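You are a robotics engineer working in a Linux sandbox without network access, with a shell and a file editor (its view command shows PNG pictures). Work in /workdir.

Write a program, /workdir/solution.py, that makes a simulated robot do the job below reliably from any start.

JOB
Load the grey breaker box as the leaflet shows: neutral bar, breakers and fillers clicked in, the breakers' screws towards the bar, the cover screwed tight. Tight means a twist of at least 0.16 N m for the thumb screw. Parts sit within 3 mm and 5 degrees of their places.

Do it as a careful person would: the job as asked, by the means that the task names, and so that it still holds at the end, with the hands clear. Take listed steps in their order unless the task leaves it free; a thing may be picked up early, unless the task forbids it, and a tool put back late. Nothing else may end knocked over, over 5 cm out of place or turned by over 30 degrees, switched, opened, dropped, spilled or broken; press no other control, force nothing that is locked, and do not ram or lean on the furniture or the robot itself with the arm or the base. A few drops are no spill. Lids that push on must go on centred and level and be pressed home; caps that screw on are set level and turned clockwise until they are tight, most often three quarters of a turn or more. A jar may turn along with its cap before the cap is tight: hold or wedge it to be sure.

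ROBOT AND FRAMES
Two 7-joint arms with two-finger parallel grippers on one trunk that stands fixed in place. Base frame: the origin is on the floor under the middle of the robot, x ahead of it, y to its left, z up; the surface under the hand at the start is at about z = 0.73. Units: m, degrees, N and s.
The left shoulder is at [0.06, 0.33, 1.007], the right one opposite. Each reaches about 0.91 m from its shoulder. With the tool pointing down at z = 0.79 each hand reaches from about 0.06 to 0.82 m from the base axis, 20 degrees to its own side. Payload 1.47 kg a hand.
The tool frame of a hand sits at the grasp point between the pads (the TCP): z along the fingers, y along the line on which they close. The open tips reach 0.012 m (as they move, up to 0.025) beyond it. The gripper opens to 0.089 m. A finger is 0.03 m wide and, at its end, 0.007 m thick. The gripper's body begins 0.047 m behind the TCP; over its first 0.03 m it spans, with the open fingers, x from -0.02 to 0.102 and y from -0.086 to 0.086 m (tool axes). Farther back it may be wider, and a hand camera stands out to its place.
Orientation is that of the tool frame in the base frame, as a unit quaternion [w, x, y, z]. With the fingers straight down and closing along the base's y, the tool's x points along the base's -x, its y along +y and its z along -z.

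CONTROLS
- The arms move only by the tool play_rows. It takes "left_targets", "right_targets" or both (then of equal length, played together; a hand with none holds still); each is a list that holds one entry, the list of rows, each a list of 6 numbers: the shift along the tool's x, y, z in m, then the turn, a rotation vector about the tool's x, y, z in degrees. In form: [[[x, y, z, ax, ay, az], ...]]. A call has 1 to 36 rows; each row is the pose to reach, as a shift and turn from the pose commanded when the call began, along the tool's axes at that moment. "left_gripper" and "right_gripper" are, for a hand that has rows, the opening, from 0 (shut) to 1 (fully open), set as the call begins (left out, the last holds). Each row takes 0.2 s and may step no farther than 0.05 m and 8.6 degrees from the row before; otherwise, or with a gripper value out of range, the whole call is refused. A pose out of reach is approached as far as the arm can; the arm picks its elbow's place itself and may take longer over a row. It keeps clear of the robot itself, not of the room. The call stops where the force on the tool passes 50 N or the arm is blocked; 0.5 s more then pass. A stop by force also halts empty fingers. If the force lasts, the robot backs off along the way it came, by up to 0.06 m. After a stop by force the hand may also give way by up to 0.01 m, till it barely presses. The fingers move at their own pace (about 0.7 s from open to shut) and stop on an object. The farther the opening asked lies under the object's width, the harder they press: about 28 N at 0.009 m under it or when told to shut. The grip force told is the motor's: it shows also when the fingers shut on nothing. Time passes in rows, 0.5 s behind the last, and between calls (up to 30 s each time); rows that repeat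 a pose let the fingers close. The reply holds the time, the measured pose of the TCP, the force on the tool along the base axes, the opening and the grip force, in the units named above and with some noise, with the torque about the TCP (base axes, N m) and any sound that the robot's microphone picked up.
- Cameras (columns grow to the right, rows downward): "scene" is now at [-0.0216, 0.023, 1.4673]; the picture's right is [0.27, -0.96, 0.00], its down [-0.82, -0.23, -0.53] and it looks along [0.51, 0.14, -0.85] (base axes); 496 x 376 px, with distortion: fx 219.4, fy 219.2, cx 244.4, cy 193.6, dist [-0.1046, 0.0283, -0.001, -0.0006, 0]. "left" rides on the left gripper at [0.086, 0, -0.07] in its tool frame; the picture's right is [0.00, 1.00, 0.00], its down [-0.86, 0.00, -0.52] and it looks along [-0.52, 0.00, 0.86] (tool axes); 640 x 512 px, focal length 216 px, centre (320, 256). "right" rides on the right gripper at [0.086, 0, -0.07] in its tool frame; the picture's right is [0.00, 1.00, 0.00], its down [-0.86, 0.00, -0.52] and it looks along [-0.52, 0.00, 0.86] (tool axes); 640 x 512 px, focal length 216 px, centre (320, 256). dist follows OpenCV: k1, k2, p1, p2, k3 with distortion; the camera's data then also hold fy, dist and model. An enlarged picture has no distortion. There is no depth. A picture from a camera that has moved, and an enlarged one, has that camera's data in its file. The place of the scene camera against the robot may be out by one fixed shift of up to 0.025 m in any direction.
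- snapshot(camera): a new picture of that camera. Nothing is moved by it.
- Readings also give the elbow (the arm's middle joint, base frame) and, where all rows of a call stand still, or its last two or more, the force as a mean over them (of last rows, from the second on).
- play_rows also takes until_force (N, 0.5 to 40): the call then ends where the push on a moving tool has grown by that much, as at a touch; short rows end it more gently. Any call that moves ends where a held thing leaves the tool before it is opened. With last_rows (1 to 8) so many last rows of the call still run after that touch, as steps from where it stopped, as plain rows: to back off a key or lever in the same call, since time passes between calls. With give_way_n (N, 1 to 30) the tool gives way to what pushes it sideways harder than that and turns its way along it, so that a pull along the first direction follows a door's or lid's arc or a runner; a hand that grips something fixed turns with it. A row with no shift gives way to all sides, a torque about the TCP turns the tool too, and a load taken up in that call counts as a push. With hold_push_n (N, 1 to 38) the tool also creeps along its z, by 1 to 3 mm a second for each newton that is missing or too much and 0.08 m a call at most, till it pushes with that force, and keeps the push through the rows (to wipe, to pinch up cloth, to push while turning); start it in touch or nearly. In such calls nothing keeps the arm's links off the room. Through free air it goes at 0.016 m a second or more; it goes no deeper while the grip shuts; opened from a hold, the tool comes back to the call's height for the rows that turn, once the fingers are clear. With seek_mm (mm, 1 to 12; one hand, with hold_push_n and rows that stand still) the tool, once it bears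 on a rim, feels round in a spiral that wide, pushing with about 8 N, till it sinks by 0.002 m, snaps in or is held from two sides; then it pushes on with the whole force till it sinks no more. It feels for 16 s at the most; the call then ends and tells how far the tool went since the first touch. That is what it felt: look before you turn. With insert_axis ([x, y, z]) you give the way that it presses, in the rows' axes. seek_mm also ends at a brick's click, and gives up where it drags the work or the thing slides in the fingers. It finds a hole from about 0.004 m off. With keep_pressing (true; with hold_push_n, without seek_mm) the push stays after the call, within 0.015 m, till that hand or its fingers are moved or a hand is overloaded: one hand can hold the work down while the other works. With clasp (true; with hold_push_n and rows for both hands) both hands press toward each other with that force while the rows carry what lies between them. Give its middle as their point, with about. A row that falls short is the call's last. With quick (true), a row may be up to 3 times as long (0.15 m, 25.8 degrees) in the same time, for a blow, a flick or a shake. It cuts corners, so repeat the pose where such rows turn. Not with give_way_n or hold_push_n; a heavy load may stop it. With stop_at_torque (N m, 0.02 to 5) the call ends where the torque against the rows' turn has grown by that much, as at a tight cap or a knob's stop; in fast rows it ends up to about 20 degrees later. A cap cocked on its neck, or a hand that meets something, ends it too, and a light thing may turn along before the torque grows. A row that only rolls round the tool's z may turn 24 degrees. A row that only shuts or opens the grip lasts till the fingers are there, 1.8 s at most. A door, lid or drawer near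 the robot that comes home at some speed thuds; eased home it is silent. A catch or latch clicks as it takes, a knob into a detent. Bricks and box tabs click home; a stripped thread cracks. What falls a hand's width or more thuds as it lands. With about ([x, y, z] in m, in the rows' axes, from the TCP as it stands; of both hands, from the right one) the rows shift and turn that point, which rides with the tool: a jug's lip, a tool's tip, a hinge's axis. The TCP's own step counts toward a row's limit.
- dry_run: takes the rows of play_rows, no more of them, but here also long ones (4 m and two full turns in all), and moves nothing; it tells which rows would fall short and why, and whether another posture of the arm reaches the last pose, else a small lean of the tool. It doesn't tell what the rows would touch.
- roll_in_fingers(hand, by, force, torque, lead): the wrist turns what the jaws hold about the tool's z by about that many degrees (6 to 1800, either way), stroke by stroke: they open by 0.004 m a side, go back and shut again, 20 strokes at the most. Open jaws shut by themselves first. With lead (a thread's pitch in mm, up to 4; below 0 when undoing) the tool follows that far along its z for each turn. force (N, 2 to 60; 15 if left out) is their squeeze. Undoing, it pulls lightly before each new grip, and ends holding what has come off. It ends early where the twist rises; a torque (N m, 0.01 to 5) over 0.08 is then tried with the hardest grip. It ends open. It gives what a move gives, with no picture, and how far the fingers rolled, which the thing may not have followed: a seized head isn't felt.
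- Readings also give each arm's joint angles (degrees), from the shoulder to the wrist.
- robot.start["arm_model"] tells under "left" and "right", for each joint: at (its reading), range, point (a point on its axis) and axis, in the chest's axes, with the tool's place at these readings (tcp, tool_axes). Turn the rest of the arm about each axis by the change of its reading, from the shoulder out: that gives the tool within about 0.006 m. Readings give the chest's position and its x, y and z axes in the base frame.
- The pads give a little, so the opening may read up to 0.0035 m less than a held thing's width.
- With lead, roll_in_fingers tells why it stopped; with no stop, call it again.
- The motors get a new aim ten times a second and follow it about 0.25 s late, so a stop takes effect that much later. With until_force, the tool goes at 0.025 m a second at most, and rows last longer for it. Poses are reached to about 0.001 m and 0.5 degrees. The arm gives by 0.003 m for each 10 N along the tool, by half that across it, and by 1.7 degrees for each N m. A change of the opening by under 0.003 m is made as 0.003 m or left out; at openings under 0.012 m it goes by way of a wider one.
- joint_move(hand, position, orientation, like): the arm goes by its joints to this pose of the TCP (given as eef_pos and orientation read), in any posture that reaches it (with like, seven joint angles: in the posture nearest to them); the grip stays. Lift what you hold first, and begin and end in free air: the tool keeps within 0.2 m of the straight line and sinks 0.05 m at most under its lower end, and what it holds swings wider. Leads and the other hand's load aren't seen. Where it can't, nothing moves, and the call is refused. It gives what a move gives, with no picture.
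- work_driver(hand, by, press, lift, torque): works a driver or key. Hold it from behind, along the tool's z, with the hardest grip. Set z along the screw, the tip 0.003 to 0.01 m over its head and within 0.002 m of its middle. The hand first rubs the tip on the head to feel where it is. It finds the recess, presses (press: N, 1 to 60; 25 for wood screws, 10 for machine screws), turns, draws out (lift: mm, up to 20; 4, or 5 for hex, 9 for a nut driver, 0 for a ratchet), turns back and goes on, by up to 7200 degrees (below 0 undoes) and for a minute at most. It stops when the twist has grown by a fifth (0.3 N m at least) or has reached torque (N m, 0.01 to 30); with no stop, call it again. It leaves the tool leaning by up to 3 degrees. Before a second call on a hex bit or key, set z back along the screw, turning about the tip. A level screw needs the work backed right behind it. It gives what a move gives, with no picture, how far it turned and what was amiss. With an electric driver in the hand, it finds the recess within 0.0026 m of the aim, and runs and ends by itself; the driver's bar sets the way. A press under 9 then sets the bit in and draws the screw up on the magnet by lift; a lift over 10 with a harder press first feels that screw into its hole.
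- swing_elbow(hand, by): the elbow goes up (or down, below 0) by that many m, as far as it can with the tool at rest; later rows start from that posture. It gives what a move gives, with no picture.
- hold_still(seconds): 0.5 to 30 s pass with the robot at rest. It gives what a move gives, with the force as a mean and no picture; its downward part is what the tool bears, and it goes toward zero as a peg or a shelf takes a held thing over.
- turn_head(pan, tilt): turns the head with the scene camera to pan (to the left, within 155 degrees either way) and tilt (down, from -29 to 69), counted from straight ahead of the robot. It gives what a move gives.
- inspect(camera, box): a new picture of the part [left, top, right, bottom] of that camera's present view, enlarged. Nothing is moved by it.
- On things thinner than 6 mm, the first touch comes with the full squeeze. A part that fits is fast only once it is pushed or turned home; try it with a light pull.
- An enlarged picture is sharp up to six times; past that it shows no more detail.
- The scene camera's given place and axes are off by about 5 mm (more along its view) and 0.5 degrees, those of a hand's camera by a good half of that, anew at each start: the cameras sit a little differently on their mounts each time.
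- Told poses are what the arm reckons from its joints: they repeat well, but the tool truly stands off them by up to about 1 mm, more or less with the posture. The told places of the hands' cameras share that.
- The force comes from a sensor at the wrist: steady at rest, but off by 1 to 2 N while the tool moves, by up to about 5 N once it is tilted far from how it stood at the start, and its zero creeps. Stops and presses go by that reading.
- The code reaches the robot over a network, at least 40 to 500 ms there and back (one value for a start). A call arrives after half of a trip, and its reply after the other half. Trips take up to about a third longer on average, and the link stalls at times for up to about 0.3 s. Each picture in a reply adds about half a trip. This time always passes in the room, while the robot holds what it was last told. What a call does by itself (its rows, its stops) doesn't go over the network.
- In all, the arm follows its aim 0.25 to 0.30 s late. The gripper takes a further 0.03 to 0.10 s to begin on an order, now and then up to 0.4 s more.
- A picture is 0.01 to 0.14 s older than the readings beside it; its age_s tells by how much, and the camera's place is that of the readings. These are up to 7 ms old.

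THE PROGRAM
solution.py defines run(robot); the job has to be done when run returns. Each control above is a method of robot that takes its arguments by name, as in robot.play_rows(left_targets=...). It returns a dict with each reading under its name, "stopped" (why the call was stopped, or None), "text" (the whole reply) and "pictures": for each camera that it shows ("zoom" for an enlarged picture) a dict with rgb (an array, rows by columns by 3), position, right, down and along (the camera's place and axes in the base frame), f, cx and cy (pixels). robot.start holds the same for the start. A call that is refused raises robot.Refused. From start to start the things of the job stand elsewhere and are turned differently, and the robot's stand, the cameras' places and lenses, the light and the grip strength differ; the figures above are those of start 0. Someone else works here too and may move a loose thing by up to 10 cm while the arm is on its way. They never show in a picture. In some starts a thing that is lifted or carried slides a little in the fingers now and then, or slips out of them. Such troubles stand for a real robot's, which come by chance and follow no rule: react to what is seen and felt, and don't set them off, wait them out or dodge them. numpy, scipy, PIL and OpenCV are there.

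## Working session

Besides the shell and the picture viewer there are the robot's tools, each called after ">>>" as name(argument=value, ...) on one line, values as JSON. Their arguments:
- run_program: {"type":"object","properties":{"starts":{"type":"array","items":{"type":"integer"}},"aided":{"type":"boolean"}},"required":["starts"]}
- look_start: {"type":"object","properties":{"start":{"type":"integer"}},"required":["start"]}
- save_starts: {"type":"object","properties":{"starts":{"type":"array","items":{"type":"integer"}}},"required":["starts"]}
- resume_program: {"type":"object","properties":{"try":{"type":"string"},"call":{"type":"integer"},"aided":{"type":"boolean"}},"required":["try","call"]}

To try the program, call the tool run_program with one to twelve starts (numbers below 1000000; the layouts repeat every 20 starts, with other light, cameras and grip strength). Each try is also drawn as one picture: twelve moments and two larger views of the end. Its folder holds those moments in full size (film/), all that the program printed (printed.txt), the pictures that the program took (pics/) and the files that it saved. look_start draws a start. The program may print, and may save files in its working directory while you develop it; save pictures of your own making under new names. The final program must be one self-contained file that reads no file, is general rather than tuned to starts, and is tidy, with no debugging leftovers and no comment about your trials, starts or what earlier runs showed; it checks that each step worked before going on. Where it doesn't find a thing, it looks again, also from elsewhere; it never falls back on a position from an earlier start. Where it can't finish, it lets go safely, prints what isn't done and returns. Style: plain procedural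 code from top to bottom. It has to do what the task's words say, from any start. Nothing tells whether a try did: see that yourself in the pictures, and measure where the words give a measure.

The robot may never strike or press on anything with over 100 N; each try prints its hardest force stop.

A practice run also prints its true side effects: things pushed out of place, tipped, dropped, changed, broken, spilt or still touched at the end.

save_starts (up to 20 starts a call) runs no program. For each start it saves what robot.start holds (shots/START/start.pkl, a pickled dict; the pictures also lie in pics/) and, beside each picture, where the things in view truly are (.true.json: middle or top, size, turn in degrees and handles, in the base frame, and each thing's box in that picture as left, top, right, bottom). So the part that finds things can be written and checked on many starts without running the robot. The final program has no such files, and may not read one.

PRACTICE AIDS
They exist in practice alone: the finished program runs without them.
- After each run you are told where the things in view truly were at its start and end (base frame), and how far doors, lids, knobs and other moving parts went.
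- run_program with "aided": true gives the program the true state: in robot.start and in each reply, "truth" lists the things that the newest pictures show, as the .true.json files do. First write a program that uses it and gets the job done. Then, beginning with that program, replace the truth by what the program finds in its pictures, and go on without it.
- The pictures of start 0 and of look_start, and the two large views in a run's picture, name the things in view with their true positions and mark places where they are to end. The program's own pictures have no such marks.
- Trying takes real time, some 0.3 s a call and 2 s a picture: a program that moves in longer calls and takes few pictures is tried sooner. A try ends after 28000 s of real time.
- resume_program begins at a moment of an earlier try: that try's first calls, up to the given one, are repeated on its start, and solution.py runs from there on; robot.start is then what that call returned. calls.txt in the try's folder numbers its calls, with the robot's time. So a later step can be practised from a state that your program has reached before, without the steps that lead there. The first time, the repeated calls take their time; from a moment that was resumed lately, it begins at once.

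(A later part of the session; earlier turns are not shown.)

View /workdir/pics/m.png

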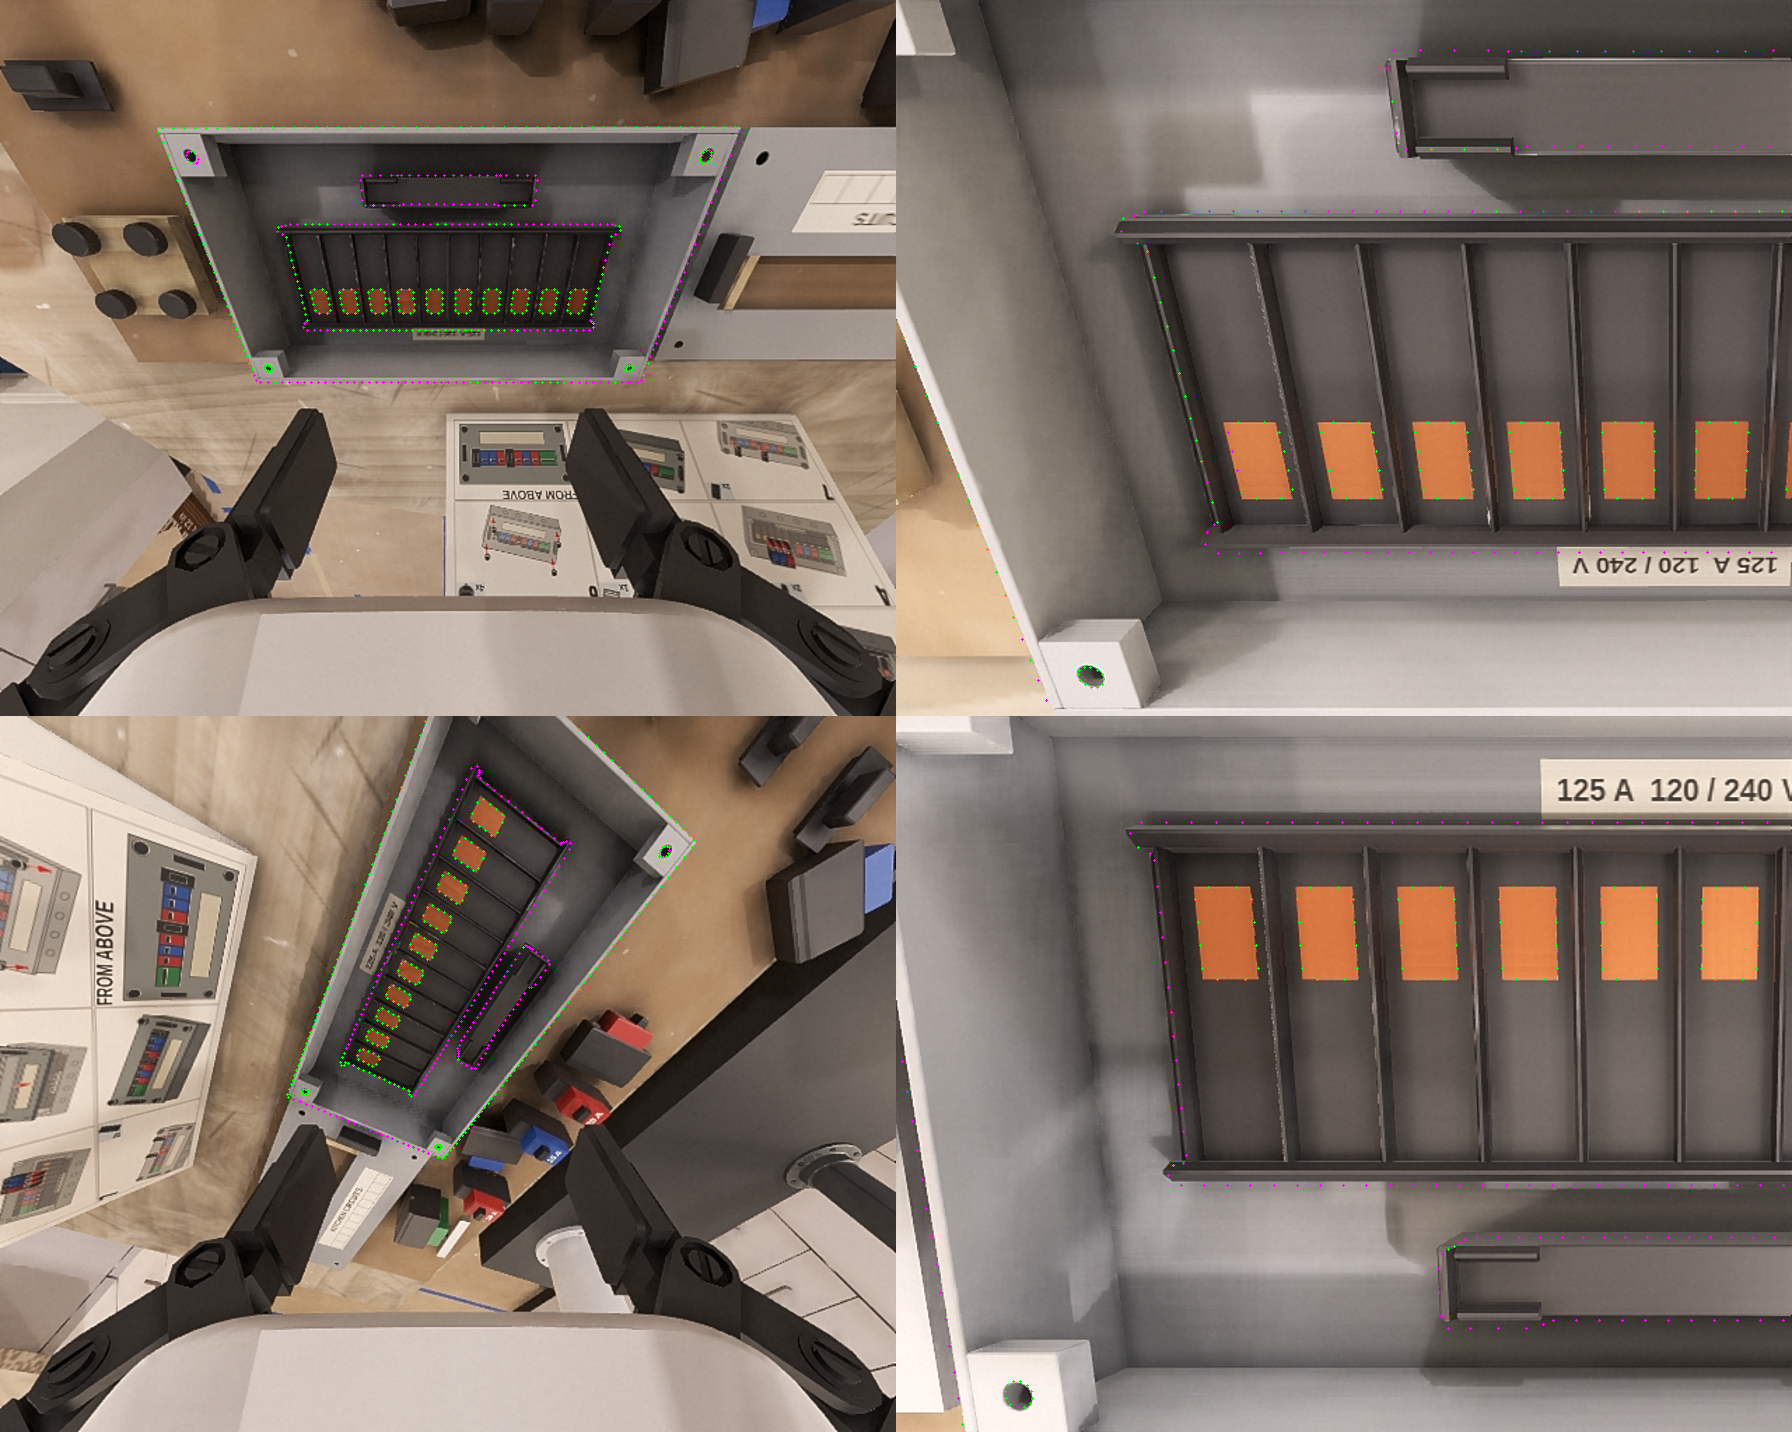

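```bash
cd /workdir && ls -la . src dev runs && cat src/a_geometry.py src/b_shapes.py
```

```text
.:
total 76
drwxr-xr-x  8 agent agent  4096 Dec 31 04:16 .
drwxr-xr-x 22 root  root   4096 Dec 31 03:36 ..
-rw-r--r--  1 agent agent 31068 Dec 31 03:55 all.txt
drwxr-xr-x  2 agent agent  4096 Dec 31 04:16 dev
drwxr-xr-x  2 agent agent  4096 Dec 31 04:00 pics
drwxr-xr-x 18 agent agent  4096 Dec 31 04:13 runs
drwxr-xr-x 22 agent agent  4096 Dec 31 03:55 shots
-rw-r--r--  1 agent agent  4442 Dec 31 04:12 solution.py
drwxr-xr-x  2 agent agent  4096 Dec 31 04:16 src
drwxr-xr-x  3 agent agent  4096 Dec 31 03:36 start0

dev:
total 36
drwxr-xr-x 2 agent agent 4096 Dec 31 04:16 .
drwxr-xr-x 8 agent agent 4096 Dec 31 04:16 ..
-rw-r--r-- 1 agent agent 2515 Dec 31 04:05 ba.py
-rw-r--r-- 1 agent agent 2726 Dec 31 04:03 base.py
-rw-r--r-- 1 agent agent 3308 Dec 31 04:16 lib.py
-rw-r--r-- 1 agent agent  785 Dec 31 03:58 mont.py
-rw-r--r-- 1 agent agent 1276 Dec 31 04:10 rect.py
-rw-r--r-- 1 agent agent  576 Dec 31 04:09 show.py
-rw-r--r-- 1 agent agent  601 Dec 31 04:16 t1.py

runs:
total 72
drwxr-xr-x 18 agent agent 4096 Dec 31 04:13 .
drwxr-xr-x  8 agent agent 4096 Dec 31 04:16 ..
drwxr-xr-x  3 agent agent 4096 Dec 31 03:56 002_start5
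drwxr-xr-x  4 agent agent 4096 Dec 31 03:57 003_start0
drwxr-xr-x  4 agent agent 4096 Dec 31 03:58 004_start0
drwxr-xr-x  4 agent agent 4096 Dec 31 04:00 005_start0
drwxr-xr-x  4 agent agent 4096 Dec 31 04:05 006_start15
drwxr-xr-x  4 agent agent 4096 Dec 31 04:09 007_start15
drwxr-xr-x  4 agent agent 4096 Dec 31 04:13 008_start0
drwxr-xr-x  4 agent agent 4096 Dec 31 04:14 008_start1
drwxr-xr-x  4 agent agent 4096 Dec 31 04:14 008_start2
drwxr-xr-x  4 agent agent 4096 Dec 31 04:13 008_start3
drwxr-xr-x  4 agent agent 4096 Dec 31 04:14 008_start4
drwxr-xr-x  4 agent agent 4096 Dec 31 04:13 008_start5
drwxr-xr-x  4 agent agent 4096 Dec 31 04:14 008_start6
drwxr-xr-x  4 agent agent 4096 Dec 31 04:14 008_start7
drwxr-xr-x  4 agent agent 4096 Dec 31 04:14 008_start8
drwxr-xr-x  4 agent agent 4096 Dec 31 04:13 008_start9

src:
total 36
drwxr-xr-x 2 agent agent 4096 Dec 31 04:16 .
drwxr-xr-x 8 agent agent 4096 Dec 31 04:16 ..
-rw-r--r-- 1 agent agent 1910 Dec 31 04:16 a_geometry.py
-rw-r--r-- 1 agent agent 9165 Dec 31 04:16 b_shapes.py
-rw-r--r-- 1 agent agent 9427 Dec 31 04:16 c_contours.py
import cv2
import numpy as np
from scipy.spatial import ConvexHull
from scipy.spatial.transform import Rotation

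MM = 0.001
BOARD_Z = 0.742
TABLE_Z = 0.730
HANDS = ("left", "right")
OTHER = {"left": "right", "right": "left"}
SIDE = {"left": 1.0, "right": -1.0}


# ---------------------------------------------------------------- poses (4 x 4 matrices)

def frame(axes=None, origin=(0.0, 0.0, 0.0)):
    pose = np.eye(4)
    if axes is not None:
        pose[:3, :3] = axes
    pose[:3, 3] = origin
    return pose


def shift(x=0.0, y=0.0, z=0.0):
    return frame(None, (x, y, z))


def turn(axis, degrees):
    return frame(Rotation.from_euler(axis, degrees, degrees=True).as_matrix())


def inverse(pose):
    axes = np.swapaxes(pose[..., :3, :3], -1, -2)
    result = np.zeros_like(pose)
    result[..., :3, :3] = axes
    result[..., :3, 3] = -np.einsum("...ij,...j->...i", axes, pose[..., :3, 3])
    result[..., 3, 3] = 1.0
    return result


def carry(pose, points):
    return np.asarray(points) @ pose[:3, :3].T + pose[:3, 3]


def unit(vectors):
    return vectors / np.maximum(np.linalg.norm(vectors, axis=-1, keepdims=True), 1e-12)


def rotation_vector(axes):
    return Rotation.from_matrix(axes).as_rotvec()


def nudged(pose, step, pivot):
    """The pose shifted by step[:3] and turned by the rotation vector step[3:] about pivot."""
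    axes = Rotation.from_rotvec(step[3:]).as_matrix()
    return frame(axes, pivot + step[:3] - axes @ pivot) @ pose


def apart(first, second, point=(0.0, 0.0, 0.0)):
    """Distance (m) between two poses at a point that rides with them, and the angle (degrees)."""
    angle = np.linalg.norm(rotation_vector(first[:3, :3].T @ second[:3, :3]))
    return np.linalg.norm(carry(first, point) - carry(second, point)), np.degrees(angle)


def heading(pose):
    return np.degrees(np.arctan2(pose[1, 0], pose[0, 0]))


DOWN = frame(np.diag([-1.0, 1.0, -1.0]))


# ---------------------------------------------------------------- shapes of the things (mm)

# Colours as log brightness, log red/green and log blue/green.
COLOURS = {
    "board": (4.80, 0.24, -0.32), "black": (3.95, 0.02, 0.00), "grey": (4.85, 0.00, 0.03),
    "white": (5.35, 0.01, -0.03), "red": (4.35, 1.15, -0.10), "blue": (4.30, -0.55, 0.65),
    "green": (4.35, -0.65, -0.55), "copper": (4.45, 0.60, -0.55), "wood": (5.10, 0.12, -0.38),
    "hole": (4.00, 0.12, -0.15), "hand": (3.60, 0.02, 0.00)}
COLOUR_INDEX = {name: index for index, name in enumerate(COLOURS)}
COLOUR_TABLE = np.array(list(COLOURS.values()))

PITCH = 25.4
SLOT_Y = 14.0
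SLOT_Z = 11.0
HOLDER_Y = -54.0
HOLDER_Z = 28.0
RIM_Z = 62.0
COVER_TOP = 7.0
HOLES = [(-146.5, -71.5), (146.5, 71.5), (146.5, -71.5), (-146.5, 71.5)]


def solid(corners, colour):
    """A convex solid: its planes, and its edges with the normals of the two faces at each."""
    corners = np.array(corners, float) * MM
    hull = ConvexHull(corners)
    normals = hull.equations[:, :3]
    edges = [(*corners[np.delete(face, k)], normals[i], normals[j])
             for i, face in enumerate(hull.simplices) for k, j in enumerate(hull.neighbors[i])
             if i < j and normals[i] @ normals[j] < 0.99999]
    planes = np.unique(np.round(hull.equations, 6) + 0.0, axis=0)
    return {"corners": corners, "faces": corners[hull.simplices], "normals": normals,
            "planes": planes, "edges": np.array(edges), "colour": COLOUR_INDEX[colour]}


def block(x, y, z, colour, top=(0, 0), foot=(0, 0)):
    """A box over the ranges x, y, z; top and foot are chamfers as (inset, height)."""
    levels = {(z[0], foot[0]), (z[0] + foot[1], 0), (z[1] - top[1], 0), (z[1], top[0])}
    return solid([(a, b, height) for height, inset in sorted(levels)
                  for a in (x[0] + inset, x[1] - inset) for b in (y[0] + inset, y[1] - inset)], colour)


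def drum(x, y, radius, z, colour, sides=12):
    angles = np.arange(sides) * 2 * np.pi / sides
    radius = radius * 2 / (1 + np.cos(np.pi / sides))
    return solid([(x + radius * np.cos(a), y + radius * np.sin(a), height)
                  for a in angles for height in z], colour)


def span(half, middle=0.0):
    return middle - half, middle + half


def shape(solids, boxes, spacing=3.0):
    """Solids for seeing, sampled along their edges, and plain boxes for keeping clear."""
    planes = np.tile([0.0, 0.0, 0.0, -1.0], (len(solids), max(len(s["planes"]) for s in solids), 1))
    samples, owners = [], []
    for index, piece in enumerate(solids):
        planes[index, :len(piece["planes"])] = piece["planes"]
        for start, end, first, second in piece["edges"]:
            length = np.linalg.norm(end - start)
            count = max(round(length / (spacing * MM)), int(length > 1.2 * MM))
            for share in (np.arange(count) + 0.5) / max(count, 1):
                samples.append((start + share * (end - start), (end - start) / length, first, second))
                owners.append(index)
    corners = np.vstack([s["corners"] for s in solids])
    middle = (corners.min(0) + corners.max(0)) / 2
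    limits = np.array(boxes, float) * MM
    return {"solids": solids, "planes": planes, "colours": np.array([s["colour"] for s in solids]),
            "samples": np.array(samples), "owners": np.array(owners),
            "corners": corners[ConvexHull(corners).vertices], "middle": middle,
            "radius": np.linalg.norm(corners - middle, axis=1).max(),
            "box middles": limits.mean(2), "box halves": (limits[:, :, 1] - limits[:, :, 0]) / 2}


def breaker_shape(poles, colour):
    """x across, y along (the screw at -y), z up from the foot."""
    half = (poles * PITCH - 0.6) / 2
    toggle = span(half - 5), (3.0, 12.0), (63.5, 72.5)
    solids = [block(span(half - 1), span(37.2), (0, 6), "black", foot=(1, 1.5)),
              block(span(half), span(37.5), (5, 45), "black", top=(1, 2), foot=(1, 1.5)),
              block(span(half - 0.3), span(22), (45, 63.5), colour, top=(1, 2)),
              block(*toggle, "black", top=(0.8, 2))]
    solids += [drum((pole - (poles - 1) / 2) * PITCH, -30, 4.3, (45, 47), "white") for pole in range(poles)]
    return shape(solids, [(span(half), span(37.5), (0, 45)), (span(half), span(22), (45, 63.5)), toggle])


def housing_shape():
    """x along the row of slots, y away from the neutral bar, z up from the underside."""
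    walls = [(span(160), (-85, -81.5), (0, RIM_Z)), (span(160), (81.5, 85), (0, RIM_Z)),
             ((-160, -156.5), span(81.5), (0, RIM_Z)), ((156.5, 160), span(81.5), (0, RIM_Z))]
    floor = span(156.5), span(81.5), (0, 4)
    bosses = [(span(10, x), span(10, y), (RIM_Z - 20, RIM_Z)) for x, y in HOLES]
    rails = [(span(131), span(2.5, SLOT_Y + side * 40.6), (4, 20)) for side in (-1, 1)]
    tray = span(128), span(38.5, SLOT_Y), (4, SLOT_Z)
    holder = span(59), span(9, HOLDER_Y), (4, HOLDER_Z)
    clips = [(span(10.5, end * 45), span(1.7, HOLDER_Y + side * 7.3), (HOLDER_Z, HOLDER_Z + 8))
             for end in (-1, 1) for side in (-1, 1)]
    stops = [(span(1.7, end * 57.3), span(9, HOLDER_Y), (HOLDER_Z, HOLDER_Z + 8)) for end in (-1, 1)]
    solids = [block(*box, "grey") for box in walls + bosses + [floor]]
    solids += [block(*box, "black") for box in rails + clips + stops + [tray, holder]]
    solids += [block(span(1, k * PITCH), span(38.5, SLOT_Y), (SLOT_Z, 16), "black") for k in range(-5, 6)]
    solids += [block(span(7, (k - 4.5) * PITCH), span(11, 33.5), (SLOT_Z, SLOT_Z + 0.1), "copper")
               for k in range(10)]
    solids += [drum(x, y, 3.1, (RIM_Z, RIM_Z + 0.05), "hole") for x, y in HOLES]
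    inside = span(131), span(43, SLOT_Y), (4, 20)
    return shape(solids, walls + bosses + clips + [floor, inside, holder], spacing=6.0)


def cover_shape():
    """Axes as the housing's, z up from the lower edge of its lip."""
    z = (0, COVER_TOP)
    window = span(23, SLOT_Y)
    plate = [(span(164), (-89, window[0]), z), (span(164), (window[1], 89), z),
             ((-164, -128), window, z), ((128, 164), window, z)]
    handles = [(span(6, end * 149), span(25), (COVER_TOP, 29)) for end in (-1, 1)]
    solids = [block(x, y, (COVER_TOP - 3, COVER_TOP), "grey") for x, y, _ in plate]
    solids += [block(span(164), sorted((side * 86, side * 89)), z, "grey") for side in (-1, 1)]
    solids += [block(sorted((end * 161, end * 164)), span(86), z, "grey") for end in (-1, 1)]
    solids += [block(*box, "black", top=(1, 1)) for box in handles]
    solids += [block(span(100), span(21, -47), (COVER_TOP, COVER_TOP + 0.1), "white")]
    solids += [drum(x, y, 3.5, (COVER_TOP, COVER_TOP + 0.05), "hole") for x, y in HOLES]
    return shape(solids, plate + handles, spacing=6.0)


def bar_shape():
    """x along, z up from the underside (the screws on top)."""
    body = span(55), span(5), (0, 16)
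    screws = [drum(k * 11.6, 0, 3, (16, 18), "white", 8) for k in range(-4, 5)]
    return shape([block(*body, "white", foot=(0.8, 1.2))] + screws, [body])


def filler_shape():
    boxes = [(span(11.5), span(22.5), (0, 6)), (span(12.4), span(27), (6, 8.5)), (span(6), span(13), (8.5, 27))]
    return shape([block(*box, "black", top=(1, 1) if box is boxes[2] else (0, 0)) for box in boxes], boxes, 2.0)


def screw_shape():
    """z up from the tip of the shank."""
    return shape([drum(0, 0, 2.8, (0, 13), "grey", 8), drum(0, 0, 11.4, (13, 25), "black", 24)],
                 [(span(3), span(3), (0, 13)), (span(11.5), span(11.5), (13, 25))])


def rack_shape():
    box = span(38), span(38), (0, 18)
    return shape([block(*box, "wood")], [box])


SHAPES = {"red": breaker_shape(1, "red"), "blue": breaker_shape(1, "blue"), "green": breaker_shape(2, "green"),
          "housing": housing_shape(), "cover": cover_shape(), "bar": bar_shape(),
          "filler": filler_shape(), "screw": screw_shape(), "rack": rack_shape()}


def tip_depth(width):
    """How far the fingertips reach beyond the TCP at this opening."""
    return np.sqrt(0.055 ** 2 - (width / 2 - 0.009) ** 2) - 0.030


def gripper_boxes(width):
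    """The fingers, their links, the body, the camera and the wrist in the tool frame (mm)."""
    gap, tip = width / 2 / MM, tip_depth(width) / MM
    knuckle = np.interp(gap, (0, 13, 26, 44.5), (51, 64, 74, 86))
    front = np.interp(gap, (0, 13, 26, 44.5), (-32, -36, -42, -52))
    finger = [(span(15), (gap, gap + 7), (tip - 39, tip)),
              (span(8.5), (gap + 7, gap + 13), (tip - 40, tip - 9)),
              (span(14), (max(gap - 3, 0), gap + 19), (-48, tip - 39)),
              (span(12), (gap + 19, gap + 33), (-62, tip - 45)),
              (span(7), (gap + 33, knuckle), (-90, front))]
    boxes = finger + [(x, (-y[1], -y[0]), z) for x, y, z in finger]
    return boxes + [((-24, 32), span(52), (-85, -47)), (span(38), span(52), (-160, -85)),
                    ((-59, -30), span(17), (-122, -80)), ((70, 111), span(14), (-102, -65)),
                    ((36, 88), span(8), (-128, -86)), (span(50), span(50), (-290, -160))]


def gripper_shape(width):
    boxes = gripper_boxes(width)
    return shape([block(*box, "hand") for box in boxes], boxes, spacing=200.0)
```

```bash
cd /workdir && cat src/c_contours.py dev/lib.py dev/base.py
```

```text
# ---------------------------------------------------------------- fitting shapes to pictures

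CHROMA_WEIGHT = np.array([1.0, 1.6, 1.6])
STEPS = np.arange(-14, 15)


def colour_features(rgb):
    logs = np.log(np.maximum(rgb, 0) + 6.0)
    return np.stack([logs.mean(-1), logs[..., 0] - logs[..., 1], logs[..., 2] - logs[..., 1]], -1)


def pixels(view, points):
    """Columns and rows (array indices) of points of the base frame, and their depths."""
    local = (points - view["camera"][:3, 3]) @ view["camera"][:3, :3]
    depth = np.maximum(local[..., 2], 1e-6)
    return local[..., :2] * (view["f"] / depth)[..., None] + view["centre"], local[..., 2]


def in_picture(view, spots, depth, margin=3):
    rows, columns = view["rgb"].shape[:2]
    return ((depth > 0.02) & (spots > margin).all(-1)
            & (spots[..., 0] < columns - 1 - margin) & (spots[..., 1] < rows - 1 - margin))


def first_hits(scene, origin, directions):
    """For each ray the index of the thing that it meets first (-1: none), the solid and its colour."""
    nearest = np.full(len(directions), np.inf)
    things, solids = np.full(len(directions), -1), np.zeros(len(directions), int)
    colours = np.full(len(directions), COLOUR_INDEX["board"])
    for index, (form, pose) in enumerate(scene):
        middle = carry(pose, form["middle"]) - origin
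        near = np.flatnonzero(np.linalg.norm(np.cross(directions, middle), axis=1) < form["radius"])
        if not len(near):
            continue
        normals = form["planes"][..., :3].astype(np.float32)
        height = (normals @ carry(inverse(pose), origin) + form["planes"][..., 3]).astype(np.float32)
        slope = np.tensordot((directions[near] @ pose[:3, :3]).astype(np.float32), normals, (1, 2))
        crossing = -height / np.where(slope == 0, 1e-12, slope)
        enter = np.where(slope < 0, crossing, -np.inf).max(2)
        leave = np.where(slope >= 0, crossing, np.inf).min(2)
        enter[(enter > leave) | (enter < 0.012)] = np.inf
        closer = enter.min(1) < nearest[near]
        rays, which = near[closer], enter.argmin(1)[closer]
        nearest[rays], things[rays], solids[rays] = enter.min(1)[closer], index, which
        colours[rays] = form["colours"][which]
    return things, solids, colours


def outline(form, pose, view, scene):
    """The points on the thing's edges where the picture must change colour.

    Gives the points and their outward normals in the base frame, the change of colour to be
    expected across each, and the solids that they lie on.
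    """
    origin = view["camera"][:3, 3]
    points, tangents, first, second = np.moveaxis(form["samples"], 1, 0)
    sight = carry(inverse(pose), origin) - points
    edge = ((first * sight).sum(1) > 0) != ((second * sight).sum(1) > 0)
    normals = unit(np.cross(sight, tangents))
    normals *= np.sign((normals * (first + second)).sum(1))[:, None]
    points, normals = carry(pose, points), normals @ pose[:3, :3].T
    chosen = np.flatnonzero(edge & in_picture(view, *pixels(view, points)))
    points, normals, owners = points[chosen], normals[chosen], form["owners"][chosen]
    rays = np.vstack([unit(points + side * MM * normals - origin) for side in (-0.3, 0.3, 1.5)])
    hits = first_hits([(form, pose)] + scene + view["hands"], origin, rays)
    things, solids, colours = (np.reshape(found, (3, -1)) for found in hits)
    change = (COLOUR_TABLE[colours[1]] - COLOUR_TABLE[colours[0]]) * CHROMA_WEIGHT
    keep = ((things[0] == 0) & (solids[0] == owners) & (np.linalg.norm(change, axis=1) > 0.45)
            & (colours[1] == colours[2]) & (colours[1] != COLOUR_INDEX["hand"]))
    return points[keep], normals[keep], unit(change[keep]), owners[keep]


def probe(form, pose, view, scene, reach):
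    """Looks across the outline, up to reach either way, for the expected changes of colour."""
    points, normals, change, owners = outline(form, pose, view, scene)
    if not len(points):
        return None
    spots, depth = pixels(view, points)
    step = np.maximum(reach / 11, 0.45 * depth / view["f"])
    across = pixels(view, points + normals * step[:, None])[0] - spots
    along = across[:, ::-1] * (1, -1)
    level = int(np.clip(np.round(np.log2(np.median(np.linalg.norm(across, axis=1)))), 0, 3))
    if level not in view["blurred"]:
        view["blurred"][level] = cv2.GaussianBlur(view["rgb"].astype(np.float32), (0, 0), 0.7 * 2 ** level)
    profile = 0.0
    for aside in (-1.5, 0.0, 1.5):
        grid = (spots + aside * along)[:, None] + STEPS[:, None] * across[:, None]
        profile += cv2.remap(view["blurred"][level], grid.astype(np.float32), None, cv2.INTER_LINEAR,
                             borderMode=cv2.BORDER_REPLICATE) / 3
    features = colour_features(profile) * CHROMA_WEIGHT
    strength = np.einsum("nkc,nc->nk", features[:, 6:] - features[:, :-6], change)
    slope = np.linalg.norm(profile[:, 4:-2] - profile[:, 2:-4], axis=2)
    before, middle, after = slope[:, :-2], slope[:, 1:-1], slope[:, 2:]
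    peak = (middle > before) & (middle >= after)
    place = STEPS[4:-4] + 0.5 * (before - after) / np.minimum(before - 2 * middle + after, -1e-6)
    sharpness = middle / np.maximum(slope.max(1, keepdims=True), 1e-6)
    return {"points": points, "normals": normals, "owners": owners, "pixel": depth / view["f"],
            "offsets": np.where(peak, place, 0) * step[:, None], "view": view,
            "strengths": np.where(peak, np.clip(strength[:, 1:-1] / 0.35, 0, 1) ** 2 * sharpness, 0)}


def settle(probes, levers, prior, pull, reach):
    """The small step that best lays the outlines on the edges found.

    levers tell how far each outline point moves outward for each unknown. prior is the
    stiffness that holds the step to pull. Gives the step and how well each point is matched.
    """
    offsets = np.vstack([p["offsets"] for p in probes])
    strengths = np.vstack([p["strengths"] for p in probes])
    floor = np.maximum(0.35 * MM, 0.55 * np.concatenate([p["pixel"] for p in probes]))
    step = np.zeros(levers.shape[1])
    for width in reach * np.array([0.7, 0.7, 0.5, 0.5, 0.35, 0.35, 0.25, 0.25]):
        sigma = np.maximum(width, floor)
        misses = offsets - (levers @ step)[:, None]
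        merits = strengths * np.exp(-0.5 * (misses / sigma[:, None]) ** 2)
        best = np.arange(len(merits)), merits.argmax(1)
        weights = merits[best] / (merits[best] + 0.15) / (3 * sigma) ** 2
        step += np.linalg.solve(levers.T @ (levers * weights[:, None]) + prior,
                                levers.T @ (weights * misses[best]) + prior @ (pull - step))
    misses = offsets - (levers @ step)[:, None]
    return step, (np.sqrt(strengths) * np.exp(-0.5 * (misses / (1.6 * floor[:, None])) ** 2)).max(1)


def motion_levers(found, pivot):
    return np.hstack([found["normals"], np.cross(found["points"] - pivot, found["normals"])])


def stiffness(shifts, turns, axes=np.eye(3)):
    """A prior from the play (mm and degrees) that is expected along and about the given axes."""
    blocks = np.kron(np.eye(2), axes)
    return blocks @ np.diag(np.r_[np.multiply(shifts, MM), np.radians(turns)] ** -2.0) @ blocks.T


RESTING = stiffness((30, 30, 0.7), (0.15, 0.15, 30))
LOOSE = stiffness((30, 30, 30), (30, 30, 30))


def fit(form, pose, views, scene, prior, reaches=(6, 3, 1.5)):
    """Refines a pose. Gives it with the share of the outline that is matched (0 if out of sight)."""
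    start, matched = pose, np.zeros(1)
    for reach in np.multiply(reaches, MM):
        probes = [found for found in (probe(form, pose, view, scene, reach) for view in views) if found]
        if sum(len(found["points"]) for found in probes) < 12:
            return start, 0.0
        pivot = carry(pose, form["middle"])
        pull = np.r_[carry(start, form["middle"]) - pivot, rotation_vector(start[:3, :3] @ pose[:3, :3].T)]
        step, matched = settle(probes, np.vstack([motion_levers(found, pivot) for found in probes]),
                               prior, pull, reach)
        pose = nudged(pose, step, pivot)
    return pose, float(matched.mean())


def fit_mount(form, pose, views, scene, reaches=(9, 6, 4, 2.5, 1.5, 1.5)):
    """Finds how the camera of these views sits on its hand, together with the pose of a resting thing."""
    start, mount, matched = pose, np.eye(4), np.zeros(1)
    prior = np.zeros((12, 12))
    prior[:6, :6], prior[6:, 6:] = RESTING, stiffness((6, 6, 12), (0.6, 0.6, 0.6))
    for reach in np.multiply(reaches, MM):
        moved = [dict(view, camera=view["told"] @ mount) for view in views]
        probes = [found for found in (probe(form, pose, view, scene, reach) for view in moved) if found]
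        if len(probes) < 3:
            return pose, np.eye(4), 0.0
        pivot = carry(pose, form["middle"])
        levers = [np.hstack([motion_levers(found, pivot), -motion_levers(found, found["view"]["camera"][:3, 3])
                             @ np.kron(np.eye(2), found["view"]["camera"][:3, :3])]) for found in probes]
        pull = np.r_[carry(start, form["middle"]) - pivot, rotation_vector(start[:3, :3] @ pose[:3, :3].T),
                     -mount[:3, 3], -rotation_vector(mount[:3, :3])]
        step, matched = settle(probes, np.vstack(levers), prior, pull, reach)
        pose = nudged(pose, step[:6], pivot)
        mount = mount @ frame(Rotation.from_rotvec(step[9:]).as_matrix(), step[6:9])
    return pose, mount, float(matched.mean())
import glob, pickle, json, time, sys
for _f in sorted(glob.glob('/workdir/src/[a-y]_*.py')): exec(compile(open(_f).read(), _f, 'exec'))
from PIL import Image, ImageDraw
np.set_printoptions(precision=4,suppress=True,linewidth=200)
_G={}
def oldview(p,mount=np.eye(4)):
    R=np.c_[p['right'],p['down'],p['along']]; u,s,v=np.linalg.svd(R); told=frame(u@v,p['position'])
    hands=[]
    for o in HANDS:
        w=round(p[o+'_w'],3)
        if w not in _G: _G[w]=gripper_shape(w)
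        hands.append((_G[w],frame(p[o+'_pose'][1],p[o+'_pose'][0])))
    return dict(rgb=p['rgb'],told=told,camera=told@mount,f=p['f'],centre=np.array([p['cx'],p['cy']])-0.5,blurred={},hands=hands,hand=p['hand'],tag=p['tag'])
def draw(view,scene,sc=1,reach=0.003,found=True):
    I=Image.fromarray(view['rgb']); I=I.resize((int(I.width*sc),int(I.height*sc)),Image.BICUBIC); d=ImageDraw.Draw(I)
    for i,(form,pose) in enumerate(scene):
        f=probe(form,pose,view,scene[:i]+scene[i+1:],reach)
        if not f: continue
        uv=(pixels(view,f['points'])[0]+0.5)*sc
        fl=np.maximum(0.35*MM,0.55*f['pixel'])
        m=(np.sqrt(f['strengths'])*np.exp(-0.5*(f['offsets']/(1.6*fl[:,None]))**2)).max(1)
        for (u,v),k in zip(uv,m): d.ellipse([u-1,v-1,u+1,v+1],fill=(0,255,0) if k>0.5 else (255,0,255))
    return I
def tile(ims,cols,out='/workdir/pics/m.png'):
    w=max(i.width for i in ims);h=max(i.height for i in ims)
    W=Image.new('RGB',(w*cols,h*((len(ims)+cols-1)//cols)))
    for k,i in enumerate(ims): W.paste(i,((k%cols)*w,(k//cols)*h))
    W.save(out)
def truth(i):
    T={}
    for c in ['scene','left','right']:
        for t in json.load(open(f'/workdir/shots/{i%20}/pics/000_{c}.true.json'))['things']: T[(t['name'],tuple(t['centre']))]=t
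    return list(T.values())
def upright(t): return shift(*t['centre'][:2],t['foot_top_z'][0])@turn('z',t['yaw'])
def show(T): return f"{T[:3,3]*1000} rpy {Rotation.from_matrix(T[:3,:3]).as_euler('xyz',degrees=True).round(2)}"
def edge_stats(form,pose,views,scene,reach=0.004,minn=8):
    """offsets of each model edge, by least squares over the views"""
    G={}
    for v in views:
        f=probe(form,pose,v,scene,reach)
        if not f: continue
        mer=f['strengths']*np.exp(-0.5*(f['offsets']/reach)**2); k=mer.argmax(1); r=np.arange(len(k))
        P=carry(inverse(pose),f['points']); N=f['normals']@pose[:3,:3]
        idx=[np.linalg.norm(form['samples'][:,0]-p,axis=1).argmin() for p in P]
        for j,p,n,o,m in zip(idx,P,N,f['offsets'][r,k],mer[r,k]):
            if m<0.3: continue
            t=form['samples'][j,1]; a=abs(t).argmax()
            if abs(t[a])<0.999: continue
            key=tuple('*' if b==a else round(p[b]*1000,1) for b in range(3))
            G.setdefault(key,[]).append(np.r_[n,o])
    for key,A in sorted(G.items(),key=lambda kv:str(kv[0])):
        A=np.array(A)
        if len(A)<minn: continue
        w=np.ones(len(A)); x=np.zeros(3)
        for _ in range(10):
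            H=A[:,:3].T@(A[:,:3]*w[:,None])+0.02*np.eye(3); x=np.linalg.solve(H,A[:,:3].T@(w*A[:,3])); w=1/(1+((A[:,3]-A[:,:3]@x)/0.0003)**2)
        sd=0.3*np.sqrt(np.diag(np.linalg.inv(H)))
        print('  ',[float(k) if k!='*' else k for k in key],len(A),' '.join(f"{'xyz'[b]}={key[b]+x[b]*1000:.2f}({sd[b]:.1f})" for b in range(3) if key[b]!='*'))
import numpy as np, cv2, pickle, time
from scipy.spatial.transform import Rotation as Rot

def qrot(q):
    return Rot.from_quat([q[1], q[2], q[3], q[0]]).as_matrix()
def rquat(R):
    q = Rot.from_matrix(R).as_quat(); return [float(q[3]), float(q[0]), float(q[1]), float(q[2])]
def rz(d): return Rot.from_euler('z', d, degrees=True).as_matrix()
def ry(d): return Rot.from_euler('y', d, degrees=True).as_matrix()
def rx(d): return Rot.from_euler('x', d, degrees=True).as_matrix()
DOWN = np.diag([-1.0, 1.0, -1.0])
S = {}
def upd(r):
    S['r'] = r
    return r
def pose(h):
    r = S['r']; return np.array(r[h + '_eef_pos']), qrot(r[h + '_orientation'])
def go(robot, h, p, R, step=0.04, astep=8, **kw):
    p = np.array(p, float)
    while True:
        p0, R0 = pose(h)
        d = R0.T @ (p - p0); w = Rot.from_matrix(R0.T @ R).as_rotvec(degrees=True)
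        n = max(1, int(np.ceil(max(np.linalg.norm(d) / step, np.linalg.norm(w) / astep))))
        rows = [[float(v) for v in np.r_[d, w] * (i + 1) / n] for i in range(min(n, 36))]
        r = upd(robot.play_rows(**{h + '_targets': [rows]}, **kw))
        if n <= 36 or r['stopped']: return r
def proj(pic, P):
    d = np.array(P) - pic['position']
    z = d @ pic['along']
    return pic['cx'] + pic['f'] * (d @ pic['right']) / z, pic['cy'] + pic['f'] * (d @ pic['down']) / z
LOG = []
def keep(r, h, key, tag):
    pic = dict(r['pictures'][key]); p, R = pose(h)
    pic.update(hand=h, tcp=p, R=R, tag=tag, width=S['r'][h + '_grip_width'], q=S['r'][h + '_joint angles'], keys=[k for k in r if k != 'pictures'])
    for o in ('left', 'right'): pic[o + '_pose'] = pose(o); pic[o + '_w'] = S['r'][o + '_grip_width']
    LOG.append(pic); return pic
def snap(robot, h, tag=''):
    return keep(robot.snapshot(camera=h), h, h, tag)
def zbox(robot, h, box, tag=''):
    return keep(robot.inspect(camera=h, box=[int(b) for b in box]), h, 'zoom', tag)
CP = np.array([0.086, 0, -0.07]); CR = np.array([[0, -0.856, -0.517], [1, 0, 0], [0, -0.517, 0.856]])
def zoom(robot, h, P, half, tag=''):
    p, R = pose(h)
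    d = CR.T @ (R.T @ (np.array(P) - p) - CP)
    u, v = 320 + 216.1 * d[0] / d[2], 256 + 216.1 * d[1] / d[2]
    w = min(319, max(54, half * 216.1 / d[2]))
    l = int(np.clip(u - w, 0, 640 - 2 * w)); t = int(np.clip(v - .8 * w, 0, 512 - 1.6 * w))
    return zbox(robot, h, [l, t, l + 2 * w, t + 1.6 * w], tag)
def settle(robot, s=0.5):
    return upd(robot.hold_still(seconds=s))
def aim(P, R, dist, lean=15):
    """TCP so that P lies dist from the camera, lean degrees from the tool's z"""
    d = np.array([-np.sin(np.radians(lean)), 0, np.cos(np.radians(lean))])
    return np.array(P) - R @ (CP + d * dist)
def dump():
    pickle.dump(LOG, open('log.pkl', 'wb'))
```

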